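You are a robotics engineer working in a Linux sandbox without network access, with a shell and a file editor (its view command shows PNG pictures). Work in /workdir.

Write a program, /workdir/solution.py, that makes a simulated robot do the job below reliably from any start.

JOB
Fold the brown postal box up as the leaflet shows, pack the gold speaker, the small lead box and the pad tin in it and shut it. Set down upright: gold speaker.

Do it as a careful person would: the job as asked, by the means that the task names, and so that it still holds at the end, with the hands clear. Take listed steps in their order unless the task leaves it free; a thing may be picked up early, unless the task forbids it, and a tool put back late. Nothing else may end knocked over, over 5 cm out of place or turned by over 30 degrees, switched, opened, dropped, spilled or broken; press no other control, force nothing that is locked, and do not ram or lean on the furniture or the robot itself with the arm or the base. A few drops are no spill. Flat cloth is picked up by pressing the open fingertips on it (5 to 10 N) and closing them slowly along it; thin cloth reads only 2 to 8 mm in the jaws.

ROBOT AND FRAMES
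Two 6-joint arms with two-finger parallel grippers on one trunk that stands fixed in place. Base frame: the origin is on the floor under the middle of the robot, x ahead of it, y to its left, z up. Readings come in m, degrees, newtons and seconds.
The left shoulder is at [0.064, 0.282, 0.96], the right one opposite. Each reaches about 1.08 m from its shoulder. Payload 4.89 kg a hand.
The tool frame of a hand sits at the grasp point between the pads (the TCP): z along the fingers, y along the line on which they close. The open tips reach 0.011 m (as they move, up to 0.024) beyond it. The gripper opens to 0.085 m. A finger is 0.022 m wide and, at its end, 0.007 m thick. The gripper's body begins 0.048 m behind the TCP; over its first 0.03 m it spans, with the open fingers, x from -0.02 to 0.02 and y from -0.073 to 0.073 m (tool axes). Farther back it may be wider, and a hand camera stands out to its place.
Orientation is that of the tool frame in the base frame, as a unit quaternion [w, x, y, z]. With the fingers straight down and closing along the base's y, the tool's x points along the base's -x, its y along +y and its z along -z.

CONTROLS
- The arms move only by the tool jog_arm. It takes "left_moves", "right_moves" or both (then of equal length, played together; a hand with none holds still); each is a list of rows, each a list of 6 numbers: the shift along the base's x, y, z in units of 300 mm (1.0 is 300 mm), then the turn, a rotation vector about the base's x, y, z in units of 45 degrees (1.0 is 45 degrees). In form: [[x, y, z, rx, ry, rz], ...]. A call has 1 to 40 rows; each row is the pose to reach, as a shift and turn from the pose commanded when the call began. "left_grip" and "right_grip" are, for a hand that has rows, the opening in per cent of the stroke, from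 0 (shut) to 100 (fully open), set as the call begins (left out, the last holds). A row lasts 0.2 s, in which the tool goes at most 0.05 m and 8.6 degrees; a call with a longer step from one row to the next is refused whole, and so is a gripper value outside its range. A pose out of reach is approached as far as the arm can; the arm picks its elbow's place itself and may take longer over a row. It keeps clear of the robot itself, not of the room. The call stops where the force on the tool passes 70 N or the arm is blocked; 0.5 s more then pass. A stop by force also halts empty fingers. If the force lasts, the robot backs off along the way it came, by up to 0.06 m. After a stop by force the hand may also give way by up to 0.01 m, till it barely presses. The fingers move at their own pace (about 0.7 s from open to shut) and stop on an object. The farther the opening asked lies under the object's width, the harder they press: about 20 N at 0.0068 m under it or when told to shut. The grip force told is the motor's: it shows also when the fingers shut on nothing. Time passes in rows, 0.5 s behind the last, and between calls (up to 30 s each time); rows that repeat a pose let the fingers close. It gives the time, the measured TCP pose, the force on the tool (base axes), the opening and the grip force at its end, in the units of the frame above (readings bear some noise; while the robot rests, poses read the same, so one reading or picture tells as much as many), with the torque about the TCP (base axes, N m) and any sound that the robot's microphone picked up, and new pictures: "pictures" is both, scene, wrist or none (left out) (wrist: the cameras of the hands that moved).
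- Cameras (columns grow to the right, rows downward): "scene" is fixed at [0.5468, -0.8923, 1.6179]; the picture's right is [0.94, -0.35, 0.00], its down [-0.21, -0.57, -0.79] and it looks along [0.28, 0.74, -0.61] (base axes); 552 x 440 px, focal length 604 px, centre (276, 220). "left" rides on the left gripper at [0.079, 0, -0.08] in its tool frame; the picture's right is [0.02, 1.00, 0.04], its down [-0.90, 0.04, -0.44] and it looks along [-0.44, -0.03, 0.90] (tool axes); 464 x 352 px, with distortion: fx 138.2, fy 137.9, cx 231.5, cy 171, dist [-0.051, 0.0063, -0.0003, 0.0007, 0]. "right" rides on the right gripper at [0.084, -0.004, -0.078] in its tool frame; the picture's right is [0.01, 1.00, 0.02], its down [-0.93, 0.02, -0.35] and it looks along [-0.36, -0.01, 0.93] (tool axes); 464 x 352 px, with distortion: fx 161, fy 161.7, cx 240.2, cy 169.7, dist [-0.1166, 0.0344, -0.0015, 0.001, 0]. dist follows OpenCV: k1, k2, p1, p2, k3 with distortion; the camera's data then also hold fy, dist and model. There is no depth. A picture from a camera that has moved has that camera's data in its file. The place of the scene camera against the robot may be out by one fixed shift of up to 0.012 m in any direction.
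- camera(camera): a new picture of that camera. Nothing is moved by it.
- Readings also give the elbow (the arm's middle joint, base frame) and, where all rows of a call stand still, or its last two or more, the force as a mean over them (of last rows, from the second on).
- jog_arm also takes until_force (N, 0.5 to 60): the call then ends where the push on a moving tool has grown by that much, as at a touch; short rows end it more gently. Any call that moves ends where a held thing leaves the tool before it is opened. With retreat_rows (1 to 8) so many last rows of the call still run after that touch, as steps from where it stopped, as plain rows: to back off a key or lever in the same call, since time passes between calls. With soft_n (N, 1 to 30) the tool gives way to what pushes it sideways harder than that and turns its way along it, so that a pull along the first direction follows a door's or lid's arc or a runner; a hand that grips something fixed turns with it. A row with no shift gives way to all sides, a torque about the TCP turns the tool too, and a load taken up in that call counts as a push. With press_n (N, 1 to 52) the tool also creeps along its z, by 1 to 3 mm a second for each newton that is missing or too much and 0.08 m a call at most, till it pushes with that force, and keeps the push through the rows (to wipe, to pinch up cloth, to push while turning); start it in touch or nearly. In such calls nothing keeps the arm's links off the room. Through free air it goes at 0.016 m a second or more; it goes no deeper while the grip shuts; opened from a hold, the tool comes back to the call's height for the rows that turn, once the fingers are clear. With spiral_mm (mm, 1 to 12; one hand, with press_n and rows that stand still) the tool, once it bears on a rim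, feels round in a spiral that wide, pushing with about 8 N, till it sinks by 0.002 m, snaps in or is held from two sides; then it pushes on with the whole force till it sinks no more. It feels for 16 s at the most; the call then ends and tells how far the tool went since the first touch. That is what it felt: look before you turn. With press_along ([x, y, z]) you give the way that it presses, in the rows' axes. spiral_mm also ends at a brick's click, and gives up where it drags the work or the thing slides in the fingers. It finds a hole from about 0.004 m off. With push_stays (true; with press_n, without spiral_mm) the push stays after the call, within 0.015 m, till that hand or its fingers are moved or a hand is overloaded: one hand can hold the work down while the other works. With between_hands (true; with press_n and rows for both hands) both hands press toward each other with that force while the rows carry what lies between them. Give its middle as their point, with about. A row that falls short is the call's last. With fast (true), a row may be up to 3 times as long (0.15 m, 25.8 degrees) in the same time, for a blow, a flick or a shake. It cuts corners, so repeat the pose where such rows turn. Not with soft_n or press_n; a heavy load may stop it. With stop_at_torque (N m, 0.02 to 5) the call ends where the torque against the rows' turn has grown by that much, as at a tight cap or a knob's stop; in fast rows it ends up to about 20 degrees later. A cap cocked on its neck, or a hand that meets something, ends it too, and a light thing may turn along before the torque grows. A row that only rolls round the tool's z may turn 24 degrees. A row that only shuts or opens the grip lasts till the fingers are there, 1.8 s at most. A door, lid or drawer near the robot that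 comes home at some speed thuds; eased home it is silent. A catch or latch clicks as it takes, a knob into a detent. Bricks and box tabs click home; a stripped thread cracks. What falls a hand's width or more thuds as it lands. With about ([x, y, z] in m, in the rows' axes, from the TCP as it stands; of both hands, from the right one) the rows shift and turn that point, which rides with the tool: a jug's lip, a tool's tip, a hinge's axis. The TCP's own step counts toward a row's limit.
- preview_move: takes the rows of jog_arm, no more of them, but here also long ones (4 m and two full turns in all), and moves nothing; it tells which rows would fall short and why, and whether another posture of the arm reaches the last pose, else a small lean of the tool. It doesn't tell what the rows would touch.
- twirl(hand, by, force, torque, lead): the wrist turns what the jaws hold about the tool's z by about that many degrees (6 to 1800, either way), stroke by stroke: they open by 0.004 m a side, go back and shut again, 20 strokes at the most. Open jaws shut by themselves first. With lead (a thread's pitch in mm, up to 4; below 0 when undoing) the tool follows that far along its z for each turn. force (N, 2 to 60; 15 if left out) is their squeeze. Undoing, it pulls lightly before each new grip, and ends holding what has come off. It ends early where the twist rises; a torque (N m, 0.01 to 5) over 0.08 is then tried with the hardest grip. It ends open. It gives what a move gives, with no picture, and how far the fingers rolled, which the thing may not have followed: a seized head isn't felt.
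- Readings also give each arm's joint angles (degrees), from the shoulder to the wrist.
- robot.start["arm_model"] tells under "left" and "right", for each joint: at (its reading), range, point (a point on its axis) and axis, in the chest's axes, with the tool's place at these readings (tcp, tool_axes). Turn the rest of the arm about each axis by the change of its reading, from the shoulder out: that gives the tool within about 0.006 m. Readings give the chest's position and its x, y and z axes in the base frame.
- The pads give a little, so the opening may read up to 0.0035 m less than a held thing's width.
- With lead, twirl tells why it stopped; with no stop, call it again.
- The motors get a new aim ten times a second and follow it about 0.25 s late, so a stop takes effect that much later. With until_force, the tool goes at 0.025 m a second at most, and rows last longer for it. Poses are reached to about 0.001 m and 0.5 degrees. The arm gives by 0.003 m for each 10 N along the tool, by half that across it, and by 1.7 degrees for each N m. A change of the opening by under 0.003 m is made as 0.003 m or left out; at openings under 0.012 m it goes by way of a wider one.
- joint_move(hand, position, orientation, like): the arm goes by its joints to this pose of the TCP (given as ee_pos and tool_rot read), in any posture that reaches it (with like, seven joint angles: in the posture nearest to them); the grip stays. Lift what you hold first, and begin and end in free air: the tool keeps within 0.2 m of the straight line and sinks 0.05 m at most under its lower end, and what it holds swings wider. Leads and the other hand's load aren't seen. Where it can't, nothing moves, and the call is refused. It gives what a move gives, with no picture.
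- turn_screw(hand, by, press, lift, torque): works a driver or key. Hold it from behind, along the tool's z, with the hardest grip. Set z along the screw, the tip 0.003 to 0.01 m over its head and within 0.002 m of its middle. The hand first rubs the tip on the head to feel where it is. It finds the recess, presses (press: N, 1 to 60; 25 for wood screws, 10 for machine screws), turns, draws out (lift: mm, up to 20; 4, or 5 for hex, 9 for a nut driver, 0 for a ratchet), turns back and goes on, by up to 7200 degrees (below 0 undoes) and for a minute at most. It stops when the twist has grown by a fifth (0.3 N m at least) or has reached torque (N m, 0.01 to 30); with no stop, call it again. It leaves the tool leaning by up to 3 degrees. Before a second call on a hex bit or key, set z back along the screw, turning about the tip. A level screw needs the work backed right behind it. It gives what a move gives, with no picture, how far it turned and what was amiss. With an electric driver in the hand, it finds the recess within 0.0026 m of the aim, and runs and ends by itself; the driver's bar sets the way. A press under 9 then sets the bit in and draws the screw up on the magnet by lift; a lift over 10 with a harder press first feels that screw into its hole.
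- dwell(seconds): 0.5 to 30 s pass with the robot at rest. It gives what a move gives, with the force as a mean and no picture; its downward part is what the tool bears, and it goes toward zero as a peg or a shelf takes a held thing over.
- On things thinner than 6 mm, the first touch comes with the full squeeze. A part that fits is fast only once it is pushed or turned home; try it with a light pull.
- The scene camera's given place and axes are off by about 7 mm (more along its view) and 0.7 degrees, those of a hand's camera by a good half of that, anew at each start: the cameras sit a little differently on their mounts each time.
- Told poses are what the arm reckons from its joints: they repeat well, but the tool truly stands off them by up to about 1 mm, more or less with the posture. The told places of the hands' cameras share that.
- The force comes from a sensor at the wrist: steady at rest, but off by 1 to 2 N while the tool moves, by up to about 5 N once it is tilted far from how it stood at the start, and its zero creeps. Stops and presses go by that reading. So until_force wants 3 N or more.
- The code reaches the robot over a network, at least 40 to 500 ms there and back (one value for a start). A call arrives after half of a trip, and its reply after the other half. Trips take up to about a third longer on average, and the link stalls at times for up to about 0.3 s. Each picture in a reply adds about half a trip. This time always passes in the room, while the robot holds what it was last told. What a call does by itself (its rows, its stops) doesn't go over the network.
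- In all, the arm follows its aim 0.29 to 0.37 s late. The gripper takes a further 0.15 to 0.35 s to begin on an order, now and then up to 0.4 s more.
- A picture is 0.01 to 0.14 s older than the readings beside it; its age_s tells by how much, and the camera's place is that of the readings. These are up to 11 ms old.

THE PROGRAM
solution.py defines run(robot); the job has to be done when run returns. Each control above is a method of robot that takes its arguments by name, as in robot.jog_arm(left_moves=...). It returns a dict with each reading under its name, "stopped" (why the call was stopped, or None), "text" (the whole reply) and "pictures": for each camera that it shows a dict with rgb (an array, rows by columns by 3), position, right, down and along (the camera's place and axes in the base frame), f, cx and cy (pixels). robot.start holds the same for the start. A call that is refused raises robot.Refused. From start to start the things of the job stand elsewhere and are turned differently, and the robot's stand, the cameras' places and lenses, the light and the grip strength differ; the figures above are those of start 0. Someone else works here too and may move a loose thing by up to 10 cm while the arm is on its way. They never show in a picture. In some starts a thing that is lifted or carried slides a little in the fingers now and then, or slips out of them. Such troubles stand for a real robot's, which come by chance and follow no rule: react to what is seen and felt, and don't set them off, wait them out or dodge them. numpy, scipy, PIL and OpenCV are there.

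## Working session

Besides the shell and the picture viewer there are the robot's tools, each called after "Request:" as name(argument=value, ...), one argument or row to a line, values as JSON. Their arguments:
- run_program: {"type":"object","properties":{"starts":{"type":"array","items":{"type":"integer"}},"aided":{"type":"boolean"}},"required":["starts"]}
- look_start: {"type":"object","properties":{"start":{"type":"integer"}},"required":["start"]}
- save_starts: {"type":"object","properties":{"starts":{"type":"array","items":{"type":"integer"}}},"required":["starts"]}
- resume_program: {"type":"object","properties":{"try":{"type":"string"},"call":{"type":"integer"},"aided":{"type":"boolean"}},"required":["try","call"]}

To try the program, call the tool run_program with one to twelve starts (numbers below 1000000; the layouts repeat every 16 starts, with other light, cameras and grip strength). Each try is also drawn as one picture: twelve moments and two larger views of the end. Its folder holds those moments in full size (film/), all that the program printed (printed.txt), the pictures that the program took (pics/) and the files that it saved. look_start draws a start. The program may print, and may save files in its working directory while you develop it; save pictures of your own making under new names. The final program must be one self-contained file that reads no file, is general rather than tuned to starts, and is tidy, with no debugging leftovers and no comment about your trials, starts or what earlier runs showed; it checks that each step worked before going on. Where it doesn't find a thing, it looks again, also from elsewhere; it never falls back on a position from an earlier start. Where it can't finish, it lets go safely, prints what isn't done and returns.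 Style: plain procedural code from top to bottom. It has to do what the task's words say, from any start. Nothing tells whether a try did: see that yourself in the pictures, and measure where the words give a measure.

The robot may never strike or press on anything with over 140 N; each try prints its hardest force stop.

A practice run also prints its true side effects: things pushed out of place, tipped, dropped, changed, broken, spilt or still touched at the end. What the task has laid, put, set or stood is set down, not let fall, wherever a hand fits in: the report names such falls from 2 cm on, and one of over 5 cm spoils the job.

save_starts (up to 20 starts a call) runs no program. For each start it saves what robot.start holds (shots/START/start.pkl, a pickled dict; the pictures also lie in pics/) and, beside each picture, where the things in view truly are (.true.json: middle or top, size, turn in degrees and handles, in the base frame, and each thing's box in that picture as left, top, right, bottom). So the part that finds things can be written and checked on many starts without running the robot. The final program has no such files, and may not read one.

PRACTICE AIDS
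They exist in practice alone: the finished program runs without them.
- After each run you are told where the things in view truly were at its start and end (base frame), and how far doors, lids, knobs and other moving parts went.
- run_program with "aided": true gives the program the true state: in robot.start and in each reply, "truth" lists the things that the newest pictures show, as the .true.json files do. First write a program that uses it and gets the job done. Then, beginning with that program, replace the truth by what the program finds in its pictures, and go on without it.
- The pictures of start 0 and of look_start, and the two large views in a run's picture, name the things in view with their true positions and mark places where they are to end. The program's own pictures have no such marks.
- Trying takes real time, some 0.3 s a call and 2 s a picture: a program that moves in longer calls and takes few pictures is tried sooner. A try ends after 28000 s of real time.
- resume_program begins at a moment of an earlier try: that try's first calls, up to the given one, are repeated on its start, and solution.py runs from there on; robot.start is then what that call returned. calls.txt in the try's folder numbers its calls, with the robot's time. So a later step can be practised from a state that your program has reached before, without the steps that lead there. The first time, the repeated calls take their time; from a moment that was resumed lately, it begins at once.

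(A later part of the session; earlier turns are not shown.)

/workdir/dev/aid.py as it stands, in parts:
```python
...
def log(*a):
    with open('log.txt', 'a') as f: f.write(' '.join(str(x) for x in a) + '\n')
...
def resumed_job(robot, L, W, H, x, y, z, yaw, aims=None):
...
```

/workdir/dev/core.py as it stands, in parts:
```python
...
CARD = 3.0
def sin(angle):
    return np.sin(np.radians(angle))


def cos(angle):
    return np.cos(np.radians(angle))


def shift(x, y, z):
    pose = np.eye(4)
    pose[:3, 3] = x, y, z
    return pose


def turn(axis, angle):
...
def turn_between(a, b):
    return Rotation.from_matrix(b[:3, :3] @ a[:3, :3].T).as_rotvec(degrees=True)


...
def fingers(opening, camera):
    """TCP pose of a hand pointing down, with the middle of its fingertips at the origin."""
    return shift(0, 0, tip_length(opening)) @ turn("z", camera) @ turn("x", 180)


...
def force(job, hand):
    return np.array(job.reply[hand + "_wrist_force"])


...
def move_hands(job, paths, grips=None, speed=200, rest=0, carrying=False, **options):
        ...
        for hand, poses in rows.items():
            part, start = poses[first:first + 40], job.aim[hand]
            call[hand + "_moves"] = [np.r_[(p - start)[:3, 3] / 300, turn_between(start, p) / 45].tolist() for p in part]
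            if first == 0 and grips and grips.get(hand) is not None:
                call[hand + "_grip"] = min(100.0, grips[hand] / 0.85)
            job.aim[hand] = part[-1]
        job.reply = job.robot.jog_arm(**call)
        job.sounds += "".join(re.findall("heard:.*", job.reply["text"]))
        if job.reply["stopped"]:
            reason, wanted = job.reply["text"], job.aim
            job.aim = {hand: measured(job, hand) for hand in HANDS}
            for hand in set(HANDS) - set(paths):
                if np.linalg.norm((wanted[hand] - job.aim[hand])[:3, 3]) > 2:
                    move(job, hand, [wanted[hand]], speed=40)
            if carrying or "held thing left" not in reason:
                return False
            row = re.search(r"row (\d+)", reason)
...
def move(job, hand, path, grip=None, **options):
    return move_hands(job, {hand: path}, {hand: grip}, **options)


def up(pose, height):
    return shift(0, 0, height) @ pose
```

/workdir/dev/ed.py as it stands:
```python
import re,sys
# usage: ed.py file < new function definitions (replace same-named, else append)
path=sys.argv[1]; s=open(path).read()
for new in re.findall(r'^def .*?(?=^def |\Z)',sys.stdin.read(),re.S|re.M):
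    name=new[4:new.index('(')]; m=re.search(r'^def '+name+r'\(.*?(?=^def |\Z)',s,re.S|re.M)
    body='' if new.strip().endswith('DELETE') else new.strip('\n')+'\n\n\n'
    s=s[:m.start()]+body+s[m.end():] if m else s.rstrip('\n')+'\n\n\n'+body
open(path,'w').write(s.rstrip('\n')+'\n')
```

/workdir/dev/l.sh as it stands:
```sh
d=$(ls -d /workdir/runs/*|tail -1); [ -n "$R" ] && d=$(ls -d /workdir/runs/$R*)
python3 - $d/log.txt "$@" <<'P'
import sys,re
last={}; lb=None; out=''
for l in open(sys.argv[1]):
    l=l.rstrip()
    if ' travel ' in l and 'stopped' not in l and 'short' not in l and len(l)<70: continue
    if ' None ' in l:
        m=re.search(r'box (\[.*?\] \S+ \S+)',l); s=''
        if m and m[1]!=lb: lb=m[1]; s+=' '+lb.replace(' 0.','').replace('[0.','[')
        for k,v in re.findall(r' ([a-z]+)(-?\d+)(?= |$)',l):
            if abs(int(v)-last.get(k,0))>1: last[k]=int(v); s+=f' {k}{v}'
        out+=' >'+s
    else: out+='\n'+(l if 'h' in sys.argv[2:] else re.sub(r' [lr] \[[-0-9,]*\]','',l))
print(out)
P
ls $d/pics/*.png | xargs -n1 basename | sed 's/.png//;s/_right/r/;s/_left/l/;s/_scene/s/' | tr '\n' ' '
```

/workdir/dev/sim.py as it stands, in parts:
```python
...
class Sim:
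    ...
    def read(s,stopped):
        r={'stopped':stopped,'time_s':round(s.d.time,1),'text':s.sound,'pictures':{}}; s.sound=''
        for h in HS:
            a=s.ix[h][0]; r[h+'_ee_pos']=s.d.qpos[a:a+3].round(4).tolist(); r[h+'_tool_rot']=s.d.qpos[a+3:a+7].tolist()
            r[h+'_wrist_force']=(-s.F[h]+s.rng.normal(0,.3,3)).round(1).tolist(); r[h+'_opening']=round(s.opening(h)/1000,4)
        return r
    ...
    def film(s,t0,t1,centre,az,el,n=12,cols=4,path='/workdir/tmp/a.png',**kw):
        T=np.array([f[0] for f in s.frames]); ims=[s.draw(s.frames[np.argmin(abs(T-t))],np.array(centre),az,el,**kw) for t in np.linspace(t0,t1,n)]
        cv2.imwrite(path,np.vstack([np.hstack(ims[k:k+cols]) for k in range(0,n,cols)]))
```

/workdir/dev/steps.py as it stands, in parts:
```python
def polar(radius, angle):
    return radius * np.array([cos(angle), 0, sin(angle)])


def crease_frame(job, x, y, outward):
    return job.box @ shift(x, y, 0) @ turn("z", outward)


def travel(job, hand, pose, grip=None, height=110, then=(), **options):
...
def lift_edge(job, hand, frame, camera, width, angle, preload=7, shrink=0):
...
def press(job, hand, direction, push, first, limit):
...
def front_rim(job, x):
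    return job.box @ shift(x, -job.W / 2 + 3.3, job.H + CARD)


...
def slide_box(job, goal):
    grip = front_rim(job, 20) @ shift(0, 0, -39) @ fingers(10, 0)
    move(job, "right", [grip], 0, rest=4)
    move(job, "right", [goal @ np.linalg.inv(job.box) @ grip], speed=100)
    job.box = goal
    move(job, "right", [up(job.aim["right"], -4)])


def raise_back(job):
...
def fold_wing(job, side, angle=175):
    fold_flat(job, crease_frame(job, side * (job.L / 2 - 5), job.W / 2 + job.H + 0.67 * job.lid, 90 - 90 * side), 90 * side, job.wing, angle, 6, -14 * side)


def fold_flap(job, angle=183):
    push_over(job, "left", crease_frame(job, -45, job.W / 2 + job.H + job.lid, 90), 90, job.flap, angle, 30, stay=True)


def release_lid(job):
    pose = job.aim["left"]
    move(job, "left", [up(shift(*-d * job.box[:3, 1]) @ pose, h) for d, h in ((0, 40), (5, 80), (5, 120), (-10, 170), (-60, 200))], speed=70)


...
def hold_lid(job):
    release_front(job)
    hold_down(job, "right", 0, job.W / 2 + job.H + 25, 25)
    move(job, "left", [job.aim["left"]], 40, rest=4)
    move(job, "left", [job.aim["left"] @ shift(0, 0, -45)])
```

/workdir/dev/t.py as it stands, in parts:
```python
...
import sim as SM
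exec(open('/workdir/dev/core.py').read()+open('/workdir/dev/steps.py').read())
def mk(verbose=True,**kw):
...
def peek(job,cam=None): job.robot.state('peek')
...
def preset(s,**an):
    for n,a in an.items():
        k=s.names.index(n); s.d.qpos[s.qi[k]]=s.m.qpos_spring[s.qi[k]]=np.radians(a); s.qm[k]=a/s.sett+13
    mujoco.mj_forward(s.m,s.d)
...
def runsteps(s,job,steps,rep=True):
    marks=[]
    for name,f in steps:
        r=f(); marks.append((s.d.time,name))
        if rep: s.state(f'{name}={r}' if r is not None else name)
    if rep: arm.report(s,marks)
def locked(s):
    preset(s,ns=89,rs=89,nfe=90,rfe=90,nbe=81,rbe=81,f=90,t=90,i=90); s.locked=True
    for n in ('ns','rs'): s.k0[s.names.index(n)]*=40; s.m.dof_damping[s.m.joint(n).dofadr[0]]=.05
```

View /workdir/tmp/a.png

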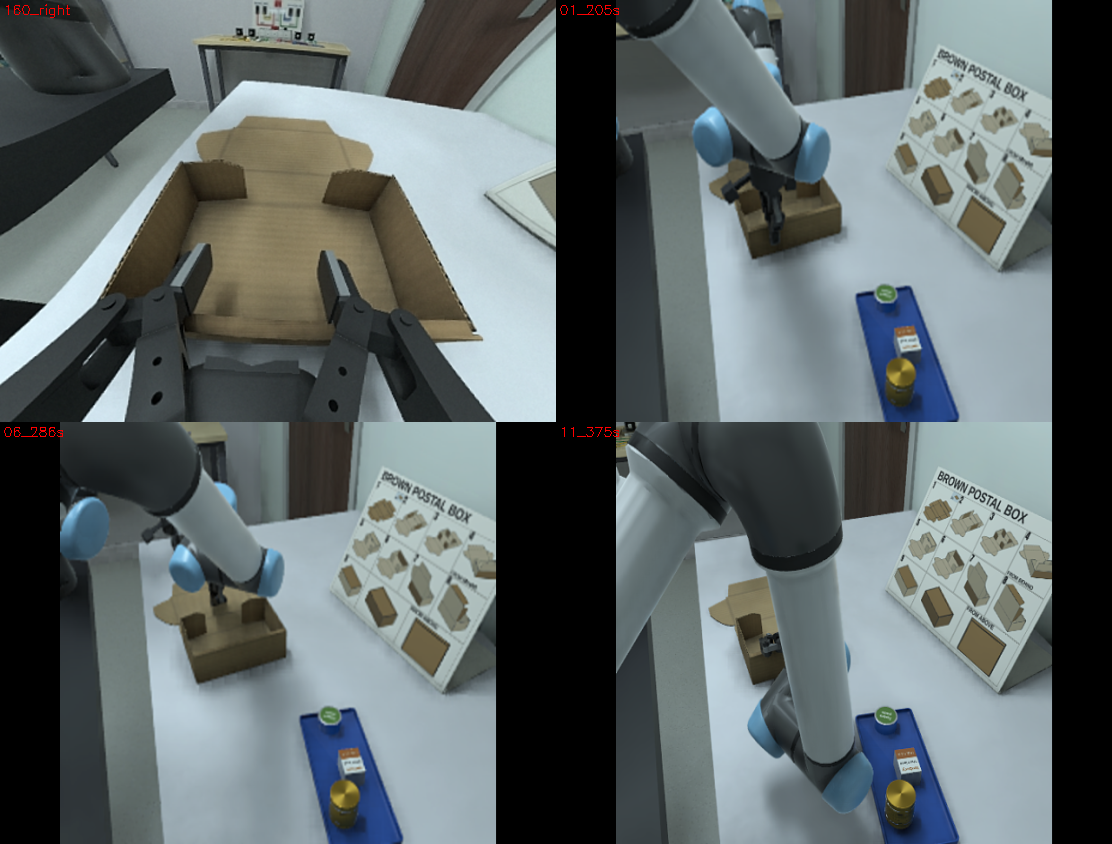

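```bash
cd /workdir && python3 dev/ed.py dev/steps.py <<'E'
def guard_pose(job): DELETE

def rim_pose(job): DELETE

def wall_grip(job):
    return front_rim(job, 20) @ shift(0, 0, -39) @ fingers(10, 0)

def hook_path(job):
    path = []
    for tipped in np.linspace(0, 60, 13):
        back, _, height = polar(job.W - 8, 180 - tipped) + polar(job.H + CARD, 90 - tipped)
        path.append(job.box @ shift(20, job.W / 2 + back, height) @ turn("x", min(tipped, 12)) @ shift(0, -25, -15) @ fingers(50, 0))
    return path

def release_front(job):
    move(job, "right", [wall_grip(job)], 16, rest=3)
    move(job, "right", [up(wall_grip(job), 24)], speed=60)
    move(job, "right", hook_path(job), 50, speed=70)

def take_front(job):
    path = hook_path(job)[::-1]
    travel(job, "right", path[0], 50, height=180)
    move(job, "right", path + [up(wall_grip(job), 4)], speed=70)
    move(job, "right", [job.aim["right"]], 0, rest=5)
    move(job, "right", [up(wall_grip(job), -2)], speed=30)

def hold_rim(job):
    pose = front_rim(job, -55) @ shift(0, -4.8, 0) @ turn("x", 25) @ shift(0, 1, 0) @ fingers(0, 270)
    travel(job, "right", up(pose, 10), 0, rest=2)
    return press(job, "right", np.array([0, 0, -1]), 18, 16, 28)

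def shut_lid(job):
    frame = crease_frame(job, 35, job.W / 2, 90) @ shift(0, 0, CARD / 2)

    def edge(angle):
        return polar(job.H, min(angle, 90)) + polar(job.lid, angle) + polar(CARD / 2, angle - 90)

    def pushing(angle):
        lean = np.interp(angle, [70, 138], [50, 0])
        point = edge(angle) - polar(np.interp(angle, [70, 138], [22, 50]), max(angle, 90 - lean))
        return frame @ shift(*point) @ turn("y", lean) @ shift(-42.5, 0, 0) @ fingers(85, 90)

    def tucking(angle, gap=38):
        lean = np.interp(angle, [160, 180], [0, 12])
        return frame @ shift(*edge(angle)) @ turn("y", lean) @ shift(gap / 2 - 1, 0, gap * np.tan(np.radians(angle + lean)).clip(max=0)) @ fingers(gap, 90)
    start = pushing(22)
    travel(job, "left", shift(*70 * job.box[:3, 1]) @ start, 85, height=200, then=[start])
    move(job, "left", [pushing(a) for a in np.linspace(25, 138, 17)], speed=100)
    peek(job)
    move(job, "left", [tucking(138)], 38, speed=30, rest=2)
    peek(job)
    move(job, "left", [tucking(a) for a in np.linspace(142, 162, 6)], speed=40)
    peek(job)
    move(job, "right", [up(job.aim["right"], 10), job.aim["right"] @ shift(40, 0, -60)])
    move(job, "left", [tucking(a) for a in np.linspace(165, 177, 5)], speed=40)
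    peek(job)
    press(job, "left", np.array([0, 0, -1]), 10, 4, 8)
    peek(job)
    move(job, "left", [up(job.aim["left"], 100)], speed=50)
    peek(job)
E
python3 - <<'E'
p='/workdir/dev/core.py'; t=open(p).read()
t=t.replace("""        if job.reply["stopped"]:""","""        if job.reply["stopped"] or "out of reach" in job.reply["text"]:""")
open(p,'w').write(t)
E
cat > tmp/t4.py <<'E'
exec(open('/workdir/dev/t.py').read())
s,job=mk(verbose=False,L=189,W=128,H=61,pose=(float(sys.argv[1]),.11,0),hard=.08)
locked(s); e=float(sys.argv[2]); preset(s,nbe=e,rbe=e); travel(job,'right',wall_grip(job),30)
runsteps(s,job,[('rim',lambda:slide_box(job,job.box)),('back',lambda:raise_back(job)),('hold',lambda:hold_lid(job)),('wing-',lambda:fold_wing(job,-1)),('wing+',lambda:fold_wing(job,1)),('flap',lambda:fold_flap(job,165)),
 ('take',lambda:take_front(job)),('rel',lambda:release_lid(job)),('open',lambda:move(job,'right',[wall_grip(job)],30,rest=3)),('rim',lambda:hold_rim(job)),('shut',lambda:shut_lid(job))])
s.film(s.d.time-20,s.d.time-2,[float(sys.argv[1]),.16,.86],10,10,n=16,size=(330,240),scale=700)
E
python3 tmp/t4.py .745 89 | sed -f tmp/f.sed
```

```text
rim 7.8 [0, 0, 0] 0.0 0 nbe89 rbe89 | F [0, 0, 0] [0, 0, 10] 
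peek 26.4 [0, 1, 3] 0.3 2 b91 l6 fl-24 nbe92 rbe92 | F [-1, 3, -3] [0, -2, 6] b~nbe b~rbe 
back 30.9 [0, 1, 0] 0.0 0 b4 l-6 fl47 nbe89 rbe89 | F [0, -1, 2] [0, 2, 4] b~nbe b~rbe 
hold 45.5 [-100, 170, 78] -94.0 165 b80 l85 nbe89 nw13 rbe89 rw2 | F [0, 0, 0] [-6, -5, 25] b~nbe floor~rightcam f~rightbase f~rights i~rights nbe~floor nfe~floor ns~nw nw~nbe t~rightfol t~rights
wing- 64.0 [-99, 176, 74] -101.7 164 b97 l67 nbe150 nw5 rbe157 | F [40, 28, 100] [6, -7, 25] b~nbe b~rbe floor~rightcam f~rightbase f~rights l~nbe l~rbe ns~nw rs~rw t~fl t~l 
wing+ 83.8 [-92, 173, 76] -100.8 165 b88 l76 nbe89 nw9 rbe89 rw2 | F [0, 0, 0] [1, 0, 26] b~nbe b~rbe floor~rightcam f~rightbase ns~nw rs~rw 
flap 92.9 [-85, 126, 67] -95.1 174 b88 l86 nbe90 rbe89 | F [-7, 34, 13] [12, -21, 22] b~nbe b~rbe floor~rightbase floor~rightcam f~rightbase f~rights nbe~floor nfe~floor ns~leftfol ns~leftk ns~nw rs~rw 
take 104.8 [-96, 112, 93] -99.1 150 b58 l92 fl26 nbe89 nw12 rbe89 rw2 | F [0, 0, 1] [0, 0, 0] b~nbe b~rbe floor~leftfol f~rights nbe~floor nfe~floor ns~leftfol ns~leftk ns~nw rs~rw 
rel 108.7 [-100, 113, 95] -99.1 148 b58 l89 fl26 nbe89 nw18 rbe89 rw2 | F [0, 0, 0] [0, 0, 0] 
open=True 109.8 [-99, 112, 95] -99.1 148 b59 l89 fl26 nbe89 nw18 rbe89 rw2 | F [0, 0, 0] [0, 0, 0] 
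rim=False 116.4 [-99, 112, 95] -99.1 148 b59 l90 fl26 nbe89 nw18 rbe89 rw2 | F [0, 0, 0] [0, 0, 0] 
peek 123.4 [-99, 112, 95] -99.1 148 b59 l90 fl26 nbe89 nw18 rbe89 rw2 | F [0, 0, 0] [0, 0, 0] 
peek 125.1 [-99, 112, 95] -99.1 148 b59 l90 fl26 nbe89 nw18 rbe89 rw2 | F [0, 0, 0] [0, 0, 0] 
peek 126.6 [-99, 112, 95] -99.1 148 b59 l90 fl26 nbe89 nw18 rbe89 rw2 | F [0, 0, 0] [0, 0, 0] 
peek 128.8 [-99, 112, 95] -99.1 148 b59 l90 fl26 nbe89 nw18 rbe89 rw2 | F [0, 0, 0] [0, 0, 0] 
peek 129.7 [-99, 112, 95] -99.1 148 b59 l90 fl26 nbe89 nw18 rbe89 rw2 | F [0, 0, 0] [0, 0, 0] 
peek 132.2 [-99, 112, 95] -99.1 148 b59 l90 fl26 nbe89 nw18 rbe89 rw2 | F [0, 0, 0] [0, 0, 0] 
shut 132.2 [-99, 112, 95] -99.1 148 b59 l90 fl26 nbe89 nw18 rbe89 rw2 | F [0, 0, 0] [0, 0, 0] 
rim gap 207 knuckle~w2@4.8 | l el106-106 j6:2 j5:90 x0.54-0.56 z160 | r el46-102 j6:155 j5:90 x0.54-0.89 z89
back gap 46 knuckle~w2@25.7 | l el85-106 j6:37 j5:49 x0.46-0.75 z29 | r el50-50 j6:155 j5:90 x0.60-0.89 z89
hold gap 95 foll~knuckle@43.2 | l el93-95 j6:36 j5:50 x0.46-0.74 z29 | r el28-58 j6:158 j5:69 x0.40-0.89 z33
wing- gap 17 knuckle~knuckle@54.3 | l el91-123 j6:101 j5:51 x0.37-0.75 z54 | r el31-31 j6:34 j5:69 x0.40-0.79 z33
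wing+ gap 9 knuckle~knuckle@73.9 | l el43-116 j6:100 j5:75 x0.55-0.97 z54 | r el31-31 j6:34 j5:69 x0.40-0.79 z33
flap gap 28 knuckle~knuckle@91.8 | l el53-99 j6:97 j5:61 x0.47-0.94 z31 | r el31-31 j6:34 j5:69 x0.40-0.79 z33
take gap 30 knuckle~knuckle@93.1 | l el99-99 j6:17 j5:61 x0.48-0.74 z42 | r el17-58 j6:158 j5:69 x0.47-0.89 z71
rel gap 194 knuckle~knuckle@105.0 | l el88-99 j6:23 j5:61 x0.49-0.74 z55 | r el50-50 j6:155 j5:90 x0.60-0.89 z91
open gap 276 knuckle~w2@108.9 | l el88-88 j6:23 j5:62 x0.68-0.72 z160 | r el50-50 j6:155 j5:90 x0.60-0.89 z93
rim gap 264 finger~knuckle@110.4 | l el88-88 j6:23 j5:62 x0.68-0.72 z160 | r el46-83 j6:155 j5:66 x0.52-0.89 z92
shut gap 18 knuckle~knuckle@126.8 | l el62-85 j6:32 j5:41 x0.57-0.82 z76 | r el83-88 j6:75 j5:66 x0.52-0.76 z92
```

```bash
cd /workdir && cat > tmp/t5.py <<'E'
exec(open('/workdir/dev/t.py').read())
s,job=mk(verbose=False,L=189,W=128,H=61,pose=(.6,.11,0),hard=.08)
locked(s); preset(s,nbe=89,rbe=89); travel(job,'right',wall_grip(job),30)
runsteps(s,job,[('rim',lambda:slide_box(job,job.box)),('back',lambda:raise_back(job)),('hold',lambda:hold_lid(job))],0)
s.film(31,42,[.6,.2,.86],0,0,n=12,size=(330,240),scale=700)
E
python3 tmp/t5.py && echo ok
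```

```text
peek 26.4 [0, 1, 3] 0.3 2 f91 t90 i90 b91 l6 fl-24 ns89 nfe90 nbe92 rs89 rfe90 rbe92 | F [-1, 3, -3] [0, -2, 6] b~nbe b~rbe f~nfe f~rfe i~nfe i~rfe t~nfe t~rfe
ok
```

View /workdir/tmp/a.png

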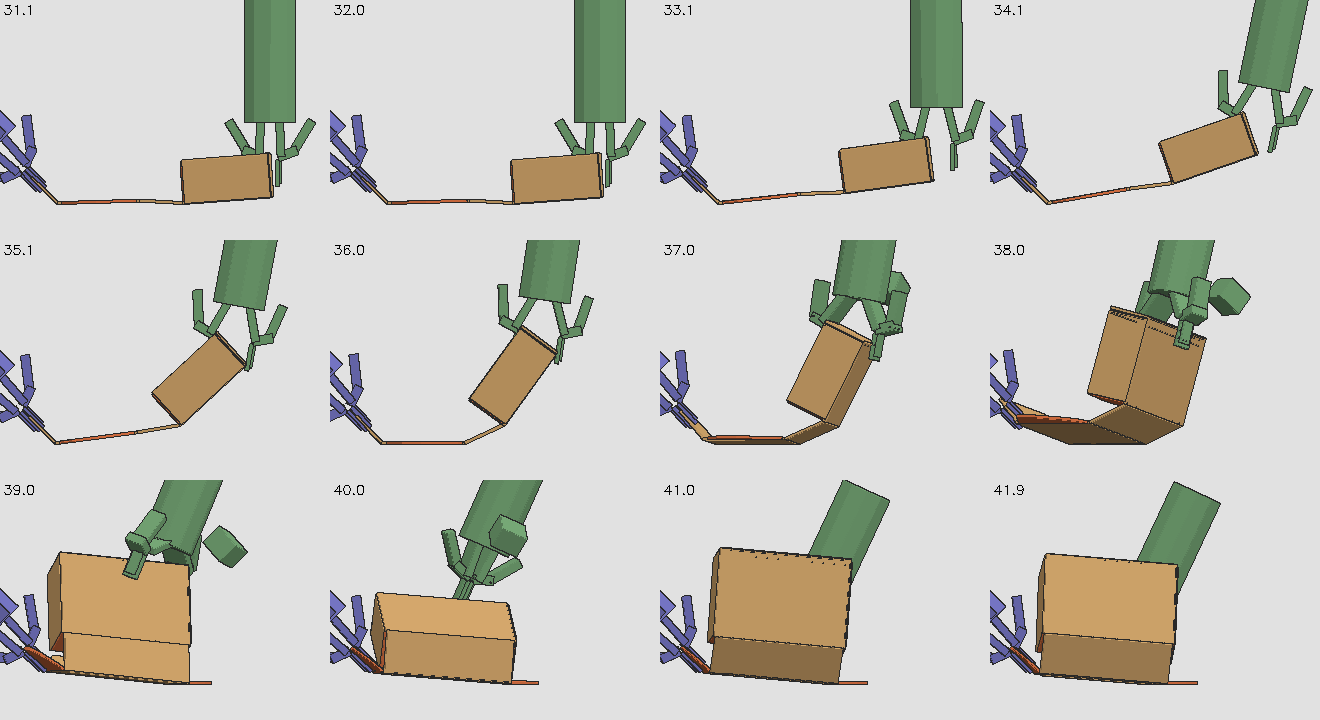

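```bash
cd /workdir && python3 dev/ed.py dev/steps.py <<'E'
def hook_path(job): DELETE

def release_front(job):
    move(job, "right", [wall_grip(job)], 85, rest=5)
    move(job, "right", [up(shift(*d * job.box[:3, 1]) @ wall_grip(job), h) @ turn("x", a) for d, h, a in ((35, 60, 5), (75, 150, 15))], speed=70)

def take_front(job):
    path = []
    for tipped in np.linspace(58, 0, 13):
        back, _, height = polar(job.W - 8, 180 - tipped) + polar(job.H + CARD, 90 - tipped)
        path.append(job.box @ shift(20, job.W / 2 + back, height) @ turn("x", min(tipped, 12)) @ shift(0, -42.5, -18) @ fingers(85, 0))
    travel(job, "right", path[0], 85, height=180)
    move(job, "right", path, speed=70)
    move(job, "right", [up(wall_grip(job), 8)], 0, speed=40, rest=4)
    move(job, "right", [up(wall_grip(job), -2)], speed=30)
E
python3 tmp/t4.py .745 89 | sed -f tmp/f.sed
```

```text
rim 7.8 [0, 0, 0] 0.0 0 nbe89 rbe89 | F [0, 0, 0] [0, 0, 10] 
peek 26.4 [0, 1, 3] 0.3 2 b91 l6 fl-24 nbe92 rbe92 | F [-1, 3, -3] [0, -2, 6] b~nbe b~rbe 
back 30.9 [0, 1, 0] 0.0 0 b4 l-6 fl47 nbe89 rbe89 | F [0, -1, 2] [0, 2, 4] b~nbe b~rbe 
hold 44.8 [58, 128, 23] -133.2 21 f91 t94 i86 b-159 fl180 nbe89 nw-97 rbe89 rw-5 | F [0, 0, 0] [54, -9, 206] f~nw f~rights i~floor i~rightfol i~rights l~leftfol l~leftk nw~floor nw~leftfol nw~leftk t~rightfol t~rights
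wing- 66.2 [58, 114, 6] -145.3 1 f91 t91 i90 b-174 l-8 fl179 nbe89 nw-177 rbe89 rw-5 | F [0, 0, 0] [-5, 6, 69] fl~nw f~nw i~floor nw~floor rw~floor t~rights
wing+ 83.1 [45, 97, 8] -156.1 4 b-172 l-11 fl180 nbe89 nw-178 rbe89 rw-6 | F [0, 0, 0] [-21, -10, 64] fl~floor fl~nw l~floor nw~floor rw~floor t~rights
flap 92.2 [46, 98, 7] -156.7 3 f91 t91 i90 b-173 l-10 fl180 nbe89 nw-178 rbe89 rw-6 | F [0, 0, 0] [-8, -4, 68] fl~nw nw~floor t~rights
take 104.5 [-26, 82, 0] -45.5 0 b40 l17 fl101 nbe89 nw-100 rbe89 rw-5 | F [0, 0, 0] [0, 0, 0] b~leftfol fl~nw f~rights i~rights l~lefts nw~floor nw~leftbase nw~leftk nw~lefts t~rightbase t~rights
rel 108.4 [-26, 82, 0] -45.5 0 b40 l17 fl101 nbe89 nw-100 rbe89 rw-5 | F [0, 0, 0] [0, 0, 0] 
open=True 109.5 [-26, 82, 0] -45.5 0 b40 l17 fl101 nbe89 nw-100 rbe89 rw-5 | F [0, 0, 0] [0, 0, 0] 
rim=False 116.1 [-26, 82, 0] -45.5 0 b40 l17 fl101 nbe89 nw-100 rbe89 rw-5 | F [0, 0, 0] [0, 0, 0] 
peek 123.1 [39, -65, 0] -79.6 0 b41 l17 fl101 nbe89 nw-100 rbe89 rw-5 | F [0, 0, 0] [0, 0, 0] b~nbe b~rbe 
peek 124.8 [39, -65, 0] -79.6 0 b41 l17 fl101 nbe89 nw-100 rbe89 rw-5 | F [0, 0, 0] [0, 0, 0] 
peek 126.3 [39, -65, 0] -79.6 0 b41 l17 fl101 nbe89 nw-100 rbe89 rw-5 | F [0, 0, 0] [0, 0, 0] 
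peek 128.5 [39, -65, 0] -79.6 0 b41 l17 fl101 nbe89 nw-100 rbe89 rw-5 | F [0, 0, 0] [0, 0, 0] 
peek 129.4 [39, -65, 0] -79.6 0 b41 l17 fl101 nbe89 nw-100 rbe89 rw-5 | F [0, 0, 0] [0, 0, 0] 
peek 131.9 [39, -65, 0] -79.6 0 b41 l17 fl101 nbe89 nw-100 rbe89 rw-5 | F [0, 0, 0] [0, 0, 0] 
shut 131.9 [39, -65, 0] -79.6 0 b41 l17 fl101 nbe89 nw-100 rbe89 rw-5 | F [0, 0, 0] [0, 0, 0] 
rim gap 207 knuckle~w2@4.8 | l el106-106 j6:2 j5:90 x0.54-0.56 z160 | r el46-102 j6:155 j5:90 x0.54-0.89 z89
back gap 46 knuckle~w2@25.7 | l el85-106 j6:37 j5:49 x0.46-0.75 z29 | r el50-50 j6:155 j5:90 x0.60-0.89 z89
hold gap 92 foll~knuckle@42.5 | l el93-95 j6:36 j5:50 x0.46-0.74 z29 | r el28-50 j6:155 j5:69 x0.40-0.89 z33
wing- gap 7 knuckle~knuckle@56.3 | l el91-123 j6:101 j5:51 x0.37-0.75 z54 | r el31-31 j6:34 j5:69 x0.40-0.79 z33
wing+ gap 14 finger~knuckle@67.5 | l el43-116 j6:100 j5:75 x0.55-0.97 z54 | r el31-31 j6:34 j5:69 x0.40-0.79 z33
flap gap 25 knuckle~knuckle@91.1 | l el53-99 j6:97 j5:61 x0.47-0.94 z31 | r el31-31 j6:34 j5:69 x0.40-0.79 z33
take gap 27 knuckle~knuckle@92.4 | l el99-99 j6:17 j5:61 x0.48-0.74 z42 | r el18-60 j6:159 j5:69 x0.47-0.89 z71
rel gap 194 knuckle~knuckle@104.7 | l el88-99 j6:23 j5:61 x0.49-0.74 z55 | r el50-50 j6:155 j5:90 x0.60-0.89 z91
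open gap 276 knuckle~w2@108.6 | l el88-88 j6:23 j5:62 x0.68-0.72 z160 | r el50-50 j6:155 j5:90 x0.60-0.89 z93
rim gap 264 finger~knuckle@110.1 | l el88-88 j6:23 j5:62 x0.68-0.72 z160 | r el46-83 j6:155 j5:66 x0.52-0.89 z92
shut gap 18 knuckle~knuckle@126.5 | l el62-85 j6:32 j5:41 x0.57-0.82 z76 | r el83-88 j6:75 j5:66 x0.52-0.76 z92
```

View /workdir/tmp/a.png

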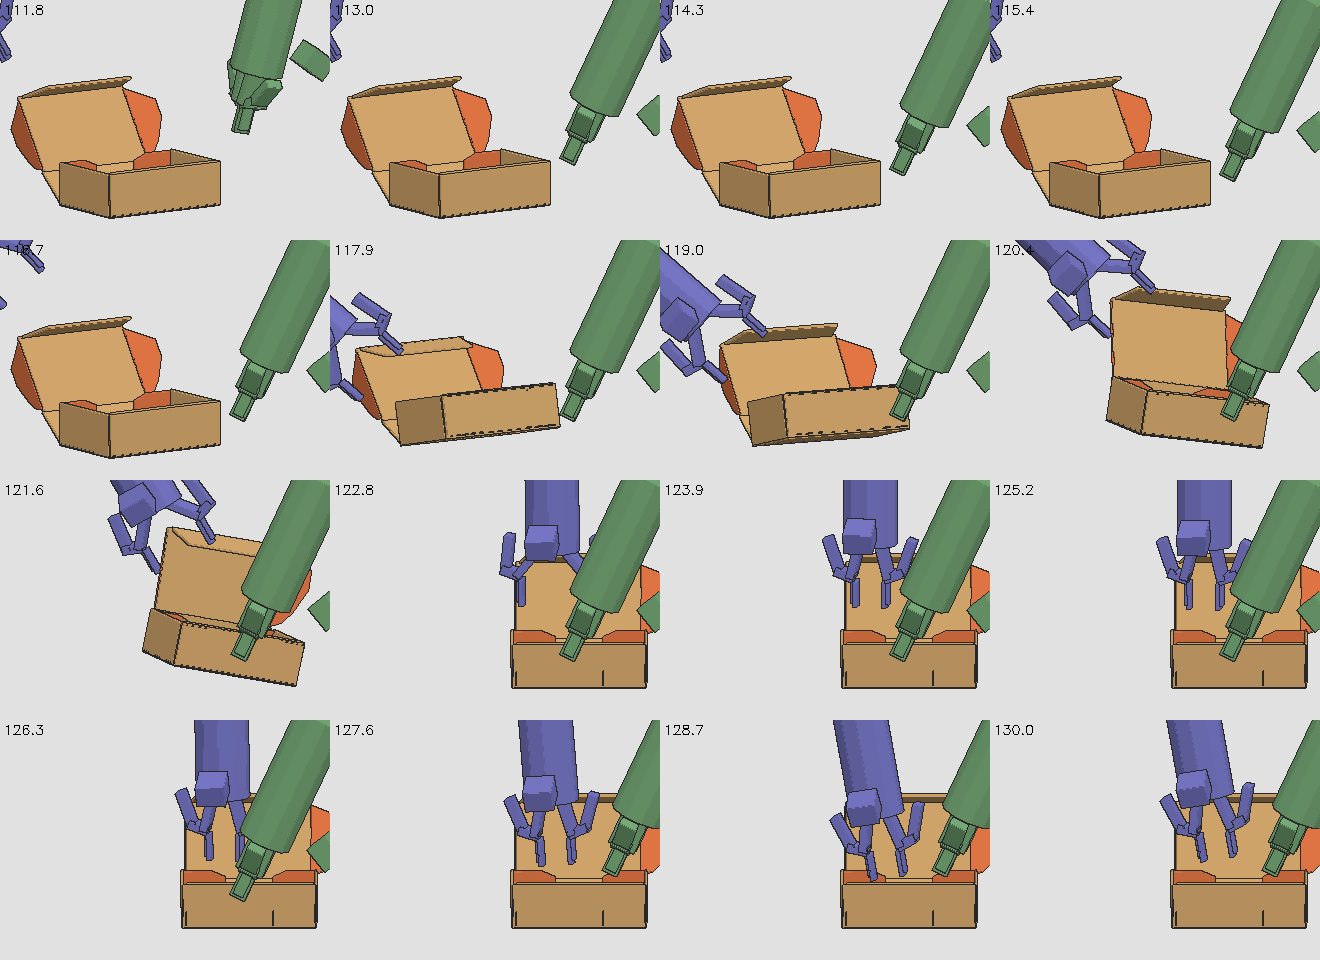

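```bash
cd /workdir && sed -i 's/s.film(31,42,.*/s.film(31.5,38,[.6,.2,.86],0,0,n=8,size=(330,240),scale=700)/' tmp/t5.py && python3 tmp/t5.py >/dev/null && echo ok
```

```text
ok
```

View /workdir/tmp/a.png

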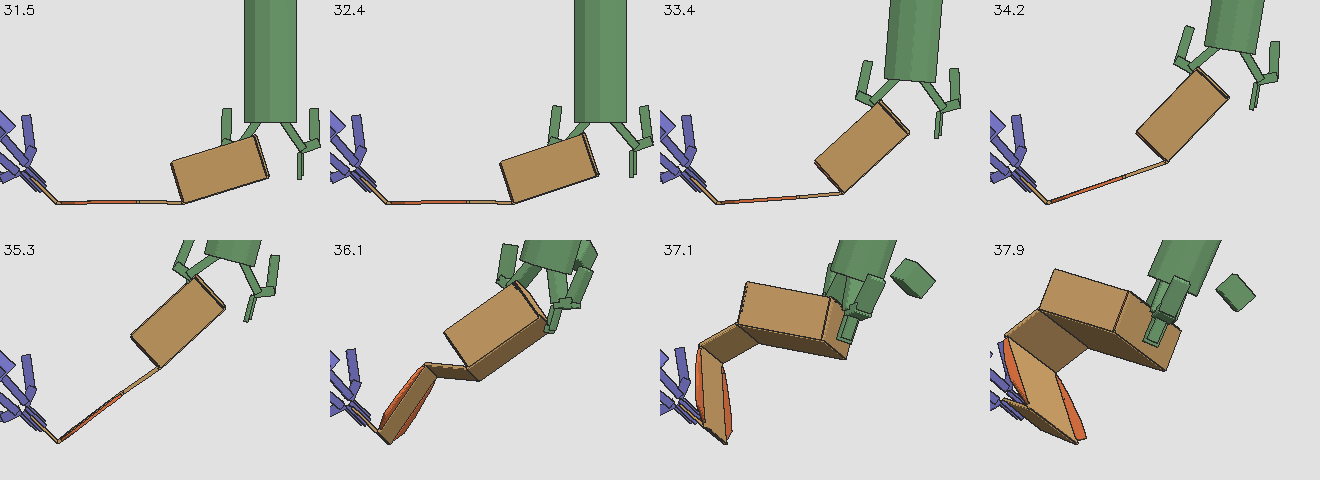

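```bash
cd /workdir && python3 dev/ed.py dev/steps.py <<'E'
def release_front(job): DELETE

def hold_down(job, hand, x, y, lean=32, raised=0):
    side = 1 if hand == "right" else -1
    pose = job.box @ shift(x, y, CARD) @ turn("x", side * lean) @ shift(0, side * 5, 0) @ fingers(0, 180)
    radius = y - job.W / 2
    arc = [shift(*job.box[:3, 1] * radius * (cos(a) - 1)) @ up(pose, 6 + radius * sin(a)) for a in np.linspace(raised, 0, 1 + raised // 6)]
    travel(job, hand, arc[0], 0, height=180 if raised else 110)
    move(job, hand, arc, speed=50, rest=1)
    free = force(job, hand)
    if not press(job, hand, np.array([0, 0, -1]), 30, 17, 32):
        return False
    return move(job, hand, [shift(*(force(job, hand) - free)[:2] / 2.2, 0) @ job.aim[hand]])

def hold_lid(job):
    move(job, "right", [wall_grip(job)], 40, rest=4)
    return hold_down(job, "right", 0, job.W / 2 + job.H + 25, 25, raised=60)

def raise_back(job):
    frame = crease_frame(job, -55, job.W / 2, 90)
    span = job.H + job.lid
    lift_edge(job, "left", frame @ shift(span, 0, 0), 90, job.flap, 60, shrink=1)

    def pose(radius, angle, lean=45, gap=3):
        return frame @ shift(*polar(radius, angle)) @ shift(0, 0, CARD / 2) @ turn("y", lean) @ shift(0, 0, job.flap - 22) @ fingers(gap, 90)
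    move(job, "left", [up(pose(span + 45, 0, gap=40), 50)], 40)
    move(job, "left", [pose(span + 45, 0, gap=40), pose(span, 0, gap=40)], speed=70)
    move(job, "left", [pose(span, 0)], 0, rest=6)
    press(job, "left", frame[:3, 0], 5, 4, 14)
    radius = span + (job.aim["left"] - pose(span, 0))[:3, 3] @ frame[:3, 0]
    move(job, "left", [pose(radius, a, np.interp(a, [35, 97], [45, 10])) for a in np.linspace(0, 97, 20)], speed=100, rest=2)
    peek(job, "right")
    move(job, "left", [pose(radius, a, np.interp(a, [35, 97], [0, 10])) for a in np.linspace(97, 40, 12)] + [pose(span, 36, 0), pose(span, 36, 25)], speed=100)
    move(job, "left", [job.aim["left"]], 85, rest=4)
    move(job, "left", [job.aim["left"] @ shift(0, 0, -50), shift(*150 * frame[:3, 0]) @ up(job.aim["left"], 40)])
E
python3 tmp/t4.py .745 89 | sed -f tmp/f.sed | sed 's/[nr]be[89][0-9]//g;s/b~[nr]be//g' | grep -v '^\(rim\|open\|rel\|wing.\|flap\) gap'
```

```text
rim 7.8 [0, 0, 0] 0.0 0   | F [0, 0, 0] [0, 0, 10] 
peek 26.4 [0, 1, 3] 0.3 2 b91 l6 fl-18   | F [0, 3, -3] [0, -2, 6]   
back 32.7 [0, 1, 0] -0.0 0 b42 fl26   | F [0, 0, 0] [0, 2, 4]   
hold=True 44.9 [0, 18, 43] -0.0 42 b42 fl26   | F [0, 0, 0] [-1, -3, 26] 
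wing- 62.3 [0, 18, 43] -0.1 42 b42 fl26  nw96  | F [0, 0, 0] [0, 0, 26] 
wing+ 79.2 [0, 18, 43] 0.0 42 b42 fl26  nw96  rw96 | F [0, 0, 0] [0, 0, 26] 
flap 88.3 [0, 18, 43] 0.1 42 b42 fl166  nw96  rw96 | F [0, 2, 5] [0, 0, 26] 
take 100.6 [0, -4, 0] -0.1 0 f91 t91 i90 b5 l-8 fl164  nw96  rw96 | F [-1, 5, 6] [2, -14, 35] 
rel 104.5 [0, -3, 0] -0.1 0 b42 fl93  nw96  rw96 | F [0, 0, 0] [1, -12, 31] 
open=True 105.6 [0, 0, 0] 0.2 0 b42 fl93  nw96  rw96 | F [0, 0, 0] [0, 0, 0] 
rim=True 112.0 [0, 0, 0] 0.2 0 b42 fl93  nw96  rw96 | F [0, 0, 0] [0, 1, 18] 
peek 119.0 [0, -2, 0] -0.1 0 b82 l58 fl93  nw96  rw96 | F [0, 0, 3] [-1, -5, 16]   nw~nbe rw~rbe 
peek 120.7 [0, -2, 0] -0.1 0 b82 l58 fl125  nw96  rw96 | F [0, -1, 3] [-1, -5, 16]   nw~nbe rw~rbe 
peek 122.2 [0, -2, 0] -0.1 0 b92 l63 fl116 nbe109 nw96 rbe109 rw96 | F [0, 8, 12] [-1, -5, 16]   nw~nbe rw~rbe 
peek 124.4 [0, -4, 0] -0.4 0 b91 l89 fl93  nw96  rw96 | F [0, 2, 3] [0, 0, 0]   i~fl 
peek 125.3 [0, -4, 0] -0.4 0 b91 l93 fl93  nw96  rw96 | F [0, 1, 2] [0, 0, 0]   i~fl l~nbe l~rbe
peek 127.8 [0, -12, 21] -0.9 19 b77 l53 fl93  nw96  rw96 | F [0, 0, 0] [0, 0, 0]   i~fl l~nbe l~rbe nw~nbe rw~rbe 
shut 127.8 [0, -12, 21] -0.9 19 b77 l53 fl93  nw96  rw96 | F [0, 0, 0] [0, 0, 0] 
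back gap 36 knuckle~w2@25.7 | l el84-106 j6:37 j5:49 x0.45-0.74 z30 | r el50-50 j6:155 j5:90 x0.60-0.89 z89
hold gap 197 finger~knuckle@42.2 | l el89-89 j6:30 j5:68 x0.57-0.73 z160 | r el31-50 j6:155 j5:68 x0.40-0.89 z33
take gap 29 knuckle~knuckle@88.5 | l el99-99 j6:17 j5:61 x0.48-0.74 z42 | r el18-60 j6:159 j5:69 x0.47-0.89 z71
shut gap 14 knuckle~knuckle@122.4 | l el62-85 j6:32 j5:41 x0.57-0.82 z76 | r el82-87 j6:75 j5:66 x0.52-0.76 z98
```

```bash
cd /workdir && python3 - <<'E'
p='/workdir/dev/steps.py'; t=open(p).read()
t=t.replace("""        lean = np.interp(angle, [70, 138], [50, 0])
        point = edge(angle) - polar(np.interp(angle, [70, 138], [22, 50]), max(angle, 90 - lean))""","""        lean = np.interp(angle, [95, 138], [50, 0])
        point = edge(angle) - polar(np.interp(angle, [60, 100, 138], [22, 56, 48]), max(angle, 90 - lean))""")
t=t.replace("""    move(job, "right", [up(wall_grip(job), 8)], 0, speed=40, rest=4)
    move(job, "right", [up(wall_grip(job), -2)], speed=30)""","""    for gap in 55, 30, 10:
        move(job, "right", [front_rim(job, 20) @ shift(0, 5 - gap / 2, -30) @ fingers(gap, 0)], gap, speed=30, rest=1)
    move(job, "right", [wall_grip(job)], speed=30)
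    move(job, "right", [wall_grip(job)], 0, rest=4)""")
open(p,'w').write(t)
E
cat > dev/e3.py <<'E'
def probe(job):
    for hand,ys in (('left',(0,100,200,300,400,500,600)),('right',(-300,-200,-100,0,100))):
        for y in ys:
            st=job.aim[hand]; P=[shift(500,y,900)@fingers(0,180)]+[shift(x,y,737)@fingers(0,90) for x in range(460,190,-10)]
            r=job.robot.r.preview_move(**{hand+'_moves':[np.r_[(p-st)[:3,3]/300,turn_between(st,p)/45].tolist() for p in P]})
            m=re.search(r'\(row (\d+): ([^;]*)',r['text']); log('probe',hand,y,(480-10*int(m[1]),m[2]) if m else r['text'][:100])
def run(robot):
    job=resumed_job(robot,209,139,61,465,124.7,734,0.7)
    move(job,'right',[up(job.aim['right'],80)],40)
    travel(job,'left',shift(600,600,900)@fingers(85,180),85)
    travel(job,'right',shift(650,-400,1000)@fingers(85,180),85)
    probe(job)
    travel(job,'right',wall_grip(job),30); slide_box(job,shift(70,0,0)@job.box); peek(job,'right')
    raise_back(job); peek(job); hold_lid(job); peek(job)
    fold_wing(job,-1); peek(job); fold_wing(job,1,182); peek(job); fold_flap(job); peek(job); take_front(job); peek(job,'right'); release_lid(job); peek(job,'right')
    move(job,'right',[wall_grip(job)],30,rest=3); hold_rim(job); peek(job); shut_lid(job)
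E
cat dev/core.py dev/steps.py dev/aid.py dev/e3.py > solution.py
```

```text
(no output)
```

Request:
resume_program(
  try="027_start13",
  call=103,
  aided=true,
)

```text
start 13: the program ran to its end; ended at 433 s after 108 calls; force stops 0; side effects: none; picture: runs/029_start13/film.png
truly, at the start (base frame, m): brown postal box middle [0.471, 0.124, 0.735], turned 1.0 degrees; gold speaker middle [0.519, -0.324, 0.762], turned 175.0 degrees; brown postal box inside top [0.471, 0.126, 0.737], turned 1.0 degrees; small lead box middle [0.567, -0.264, 0.752], turned 167.0 degrees; pad tin middle [0.578, -0.16, 0.749], turned 141.0 degrees; spray bottle middle [0.705, -0.524, 0.869], turned -171.0 degrees; order tray middle [0.559, -0.258, 0.739], turned 168.0 degrees; brown postal box right side middle [0.607, 0.126, 0.735], turned to -0.0 degrees (shut 90.0, open 0.0); brown postal box right front ear middle [0.608, 0.028, 0.735], turned to -0.0 degrees (shut 90.0, open 0.0); brown postal box front wall middle [0.473, 0.024, 0.735], turned to -0.0 degrees (shut 90.0, open 0.0); brown postal box right back ear middle [0.605, 0.222, 0.735], turned to 0.0 degrees (shut 90.0, open 0.0); brown postal box back wall middle [0.47, 0.225, 0.735], turned to -0.0 degrees (shut 90.0, open 0.0); brown postal box wall top middle [0.473, -0.01, 0.735], turned to 0.0 degrees (shut 90.0, open 0.0); brown postal box inner wall middle [0.474, -0.043, 0.735], turned to 0.0 degrees (shut 90.0, open 0.0); brown postal box left side middle [0.336, 0.122, 0.735], turned to -0.0 degrees (shut 90.0, open 0.0); brown postal box right lid wing middle [0.591, 0.325, 0.735], turned to 0.0 degrees (shut 90.0, open 0.0)
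truly, at the end (base frame, m): brown postal box middle [0.535, 0.126, 0.735], turned 1.0 degrees; gold speaker middle [0.519, -0.324, 0.762], turned 175.0 degrees; brown postal box inside top [0.535, 0.128, 0.737], turned 1.0 degrees; small lead box middle [0.567, -0.264, 0.752], turned 167.0 degrees; pad tin middle [0.578, -0.16, 0.749], turned 141.0 degrees; brown postal box wall top middle [0.536, 0.059, 0.797], turned to 76.1 degrees (shut 90.0, open 0.0); brown postal box front wall middle [0.536, 0.056, 0.766], turned to 89.7 degrees (shut 90.0, open 0.0); brown postal box inner wall middle [0.536, 0.063, 0.768], turned to 103.1 degrees (shut 90.0, open 0.0); brown postal box left side middle [0.43, 0.125, 0.766], turned to 88.9 degrees (shut 90.0, open 0.0); brown postal box right side middle [0.64, 0.127, 0.766], turned to 88.9 degrees (shut 90.0, open 0.0); brown postal box right back ear middle [0.61, 0.198, 0.766], turned to 81.5 degrees (shut 90.0, open 0.0); brown postal box left back ear middle [0.458, 0.196, 0.766], turned to 81.1 degrees (shut 90.0, open 0.0); brown postal box back wall middle [0.534, 0.226, 0.739], turned to 8.1 degrees (shut 90.0, open 0.0); order tray middle [0.559, -0.258, 0.739], turned 168.0 degrees; brown postal box right lid wing middle [0.631, 0.322, 0.775], turned to 93.0 degrees (shut 90.0, open 0.0); brown postal box lid middle [0.532, 0.32, 0.753], turned to -0.3 degrees (shut 90.0, open 0.0)
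truly, parts that move: brown postal box right side turns from 90 (shut) to 0 (open) degrees: -0 at the start, -0 to 89 on the way, 88.9 at the end; brown postal box right front ear turns from 90 (shut) to 0 (open) degrees: -0 at the start, -0 to 90 on the way, 89.6 at the end; brown postal box front wall turns from 90 (shut) to 0 (open) degrees: -0 at the start, -0 to 90.4 on the way, 89.7 at the end; brown postal box right back ear turns from 90 (shut) to 0 (open) degrees: 0 at the start, 0 to 90 on the way, 81.5 at the end; brown postal box back wall turns from 90 (shut) to 0 (open) degrees: -0 at the start, -0 to 90.4 on the way, 8.1 at the end; brown postal box wall top turns from 90 (shut) to 0 (open) degrees: 0 at the start, 0 to 84.1 on the way, 76.1 at the end; brown postal box inner wall turns from 90 (shut) to 0 (open) degrees: 0 at the start, 0 to 103.1 on the way, 103.1 at the end; brown postal box left side turns from 90 (shut) to 0 (open) degrees: -0 at the start, -0 to 89 on the way, 88.9 at the end
```

```bash
cd /workdir && bash dev/l.sh
```

```text
1 run 222.9 R o40.5
probe left 0 (230, "the arm would meet the robot's body")
probe left 100 (230, "the arm would meet the robot's body")
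probe left 200 (230, "the arm would meet the robot's body")
probe left 300 (300, "the arm would meet the robot's body")
probe left 400 (330, "the arm would meet the robot's body")
probe left 500 (320, "the arm would meet the robot's body")
probe left 600 (260, "the arm would meet the robot's body")
probe right -300 (300, "the arm would meet the robot's body")
probe right -200 (230, "the arm would meet the robot's body")
probe right -100 (230, "the arm would meet the robot's body")
probe right 0 (230, "the arm would meet the robot's body")
probe right 100 (230, "the arm would meet the robot's body")
6 slide_box 244.3 R o9.5
7 slide_box 246.0 R
8 slide_box 247.0 R [2,-2,7] e[0,0,4] > [535,125,735] 1.0 0 t83 i98 f90 rfe90 rs89 ns89 rbe82 nbe81
11 lift_edge 251.7 L
12 press 253.5 L [-1,6,0] e[-1,2,0]
13 lift_edge 256.9 L [-2,6,5] e[-1,2,1]
14 lift_edge 258.3 L
15 raise_back 260.2 L o40.5
16 raise_back 262.6 L
17 raise_back 264.9 L [0,-4,0] o2.7
18 press 266.4 L [1,-8,0] e[-1,-3,-1]
19 raise_back 273.4 L [2,2,-7] > [534,127,74] 1.0 3 flap-18 l6 b90 rbe90
21 raise_back 277.8 L [1,-4,-4]
22 raise_back 281.0 L o85.3
23 raise_back 283.2 L > [536,126,735] 1.0 0 rbe84 b35 nbe84 flap16
25 hold_lid 285.5 R o40.0
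28 hold_down 296.1 R [-1,-2,-2]
29 press 298.0 R [-5,-5,15] e[-1,0,9]
30 press 299.4 R [-7,-7,25] e[-1,0,14]
31 hold_down 300.5 R [1,0,23] e[2,2,14] > [535,137,772] 1.0 32 b32 t81
34 lift_edge 306.3 L
35 press 307.9 L [-5,-1,6] e[-2,0,2]
36 press 309.4 L [-5,0,7] e[-2,0,2]
37 press 310.9 L [-4,0,7] e[-2,0,2]
38 press 312.3 L [-3,-1,6] e[-2,-1,2]
39 press 313.7 L [-4,0,6] e[-1,0,2]
40 press 315.2 L [-4,0,6] e[-2,0,2]
41 press 316.6 L [-4,-1,6] e[-2,0,2]
42 press 318.1 L [-6,0,8] e[-2,0,2]
43 press 319.5 L [-4,0,6] e[-2,0,2]
44 press 321.0 L [-4,0,6] e[-2,0,2]
45 lift_edge 324.4 L
46 lift_edge 326.1 L
48 push_over 333.7 L
49 push_over 335.8 L >
53 lift_edge 342.9 L
54 press 344.5 L [14,0,0] e[4,1,1]
55 lift_edge 347.9 L [8,0,6] e[3,1,3]
56 lift_edge 349.6 L
58 push_over 357.2 L [-2,-2,14] e[0,0,5]
59 push_over 359.3 L > rw93
63 push_over 370.2 L [-3,1,27] e[0,2,8] > [536,135,772] 1.0 32 flap172
67 take_front 382.4 R [2,0,0]
68 take_front 384.1 R o55.3
69 take_front 385.7 R o30.5
70 take_front 387.1 R [1,-4,1] o10.7
71 take_front 388.3 R [0,-5,3]
72 take_front 390.6 R [1,-8,2] e[0,-2,1] o9.5 > [535,123,735] 1.0 0 t77 i103 nfe90 rbe82
74 release_lid 395.4 L > [535,126,735] 1.0 0 nbe81 b4 flap104
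76 run 399.0 R e[-1,1,2] o30.0
79 press 406.1 R [-2,-2,8] e[-1,0,4]
80 press 407.6 R [-4,-4,16] e[-1,0,8] >
84 shut_lid 417.5 L > b8
86 shut_lid 420.1 L o37.5 >
88 shut_lid 422.5 L >
90 shut_lid 424.3 R [-1,-2,-2]
91 shut_lid 427.0 L >
93 press 428.8 L >
95 shut_lid 432.2 L >
158r 170r 175l 184l 204l 215l 220l 230r 232r 239l 243l 245l 247l 250l 253l 255l 
```

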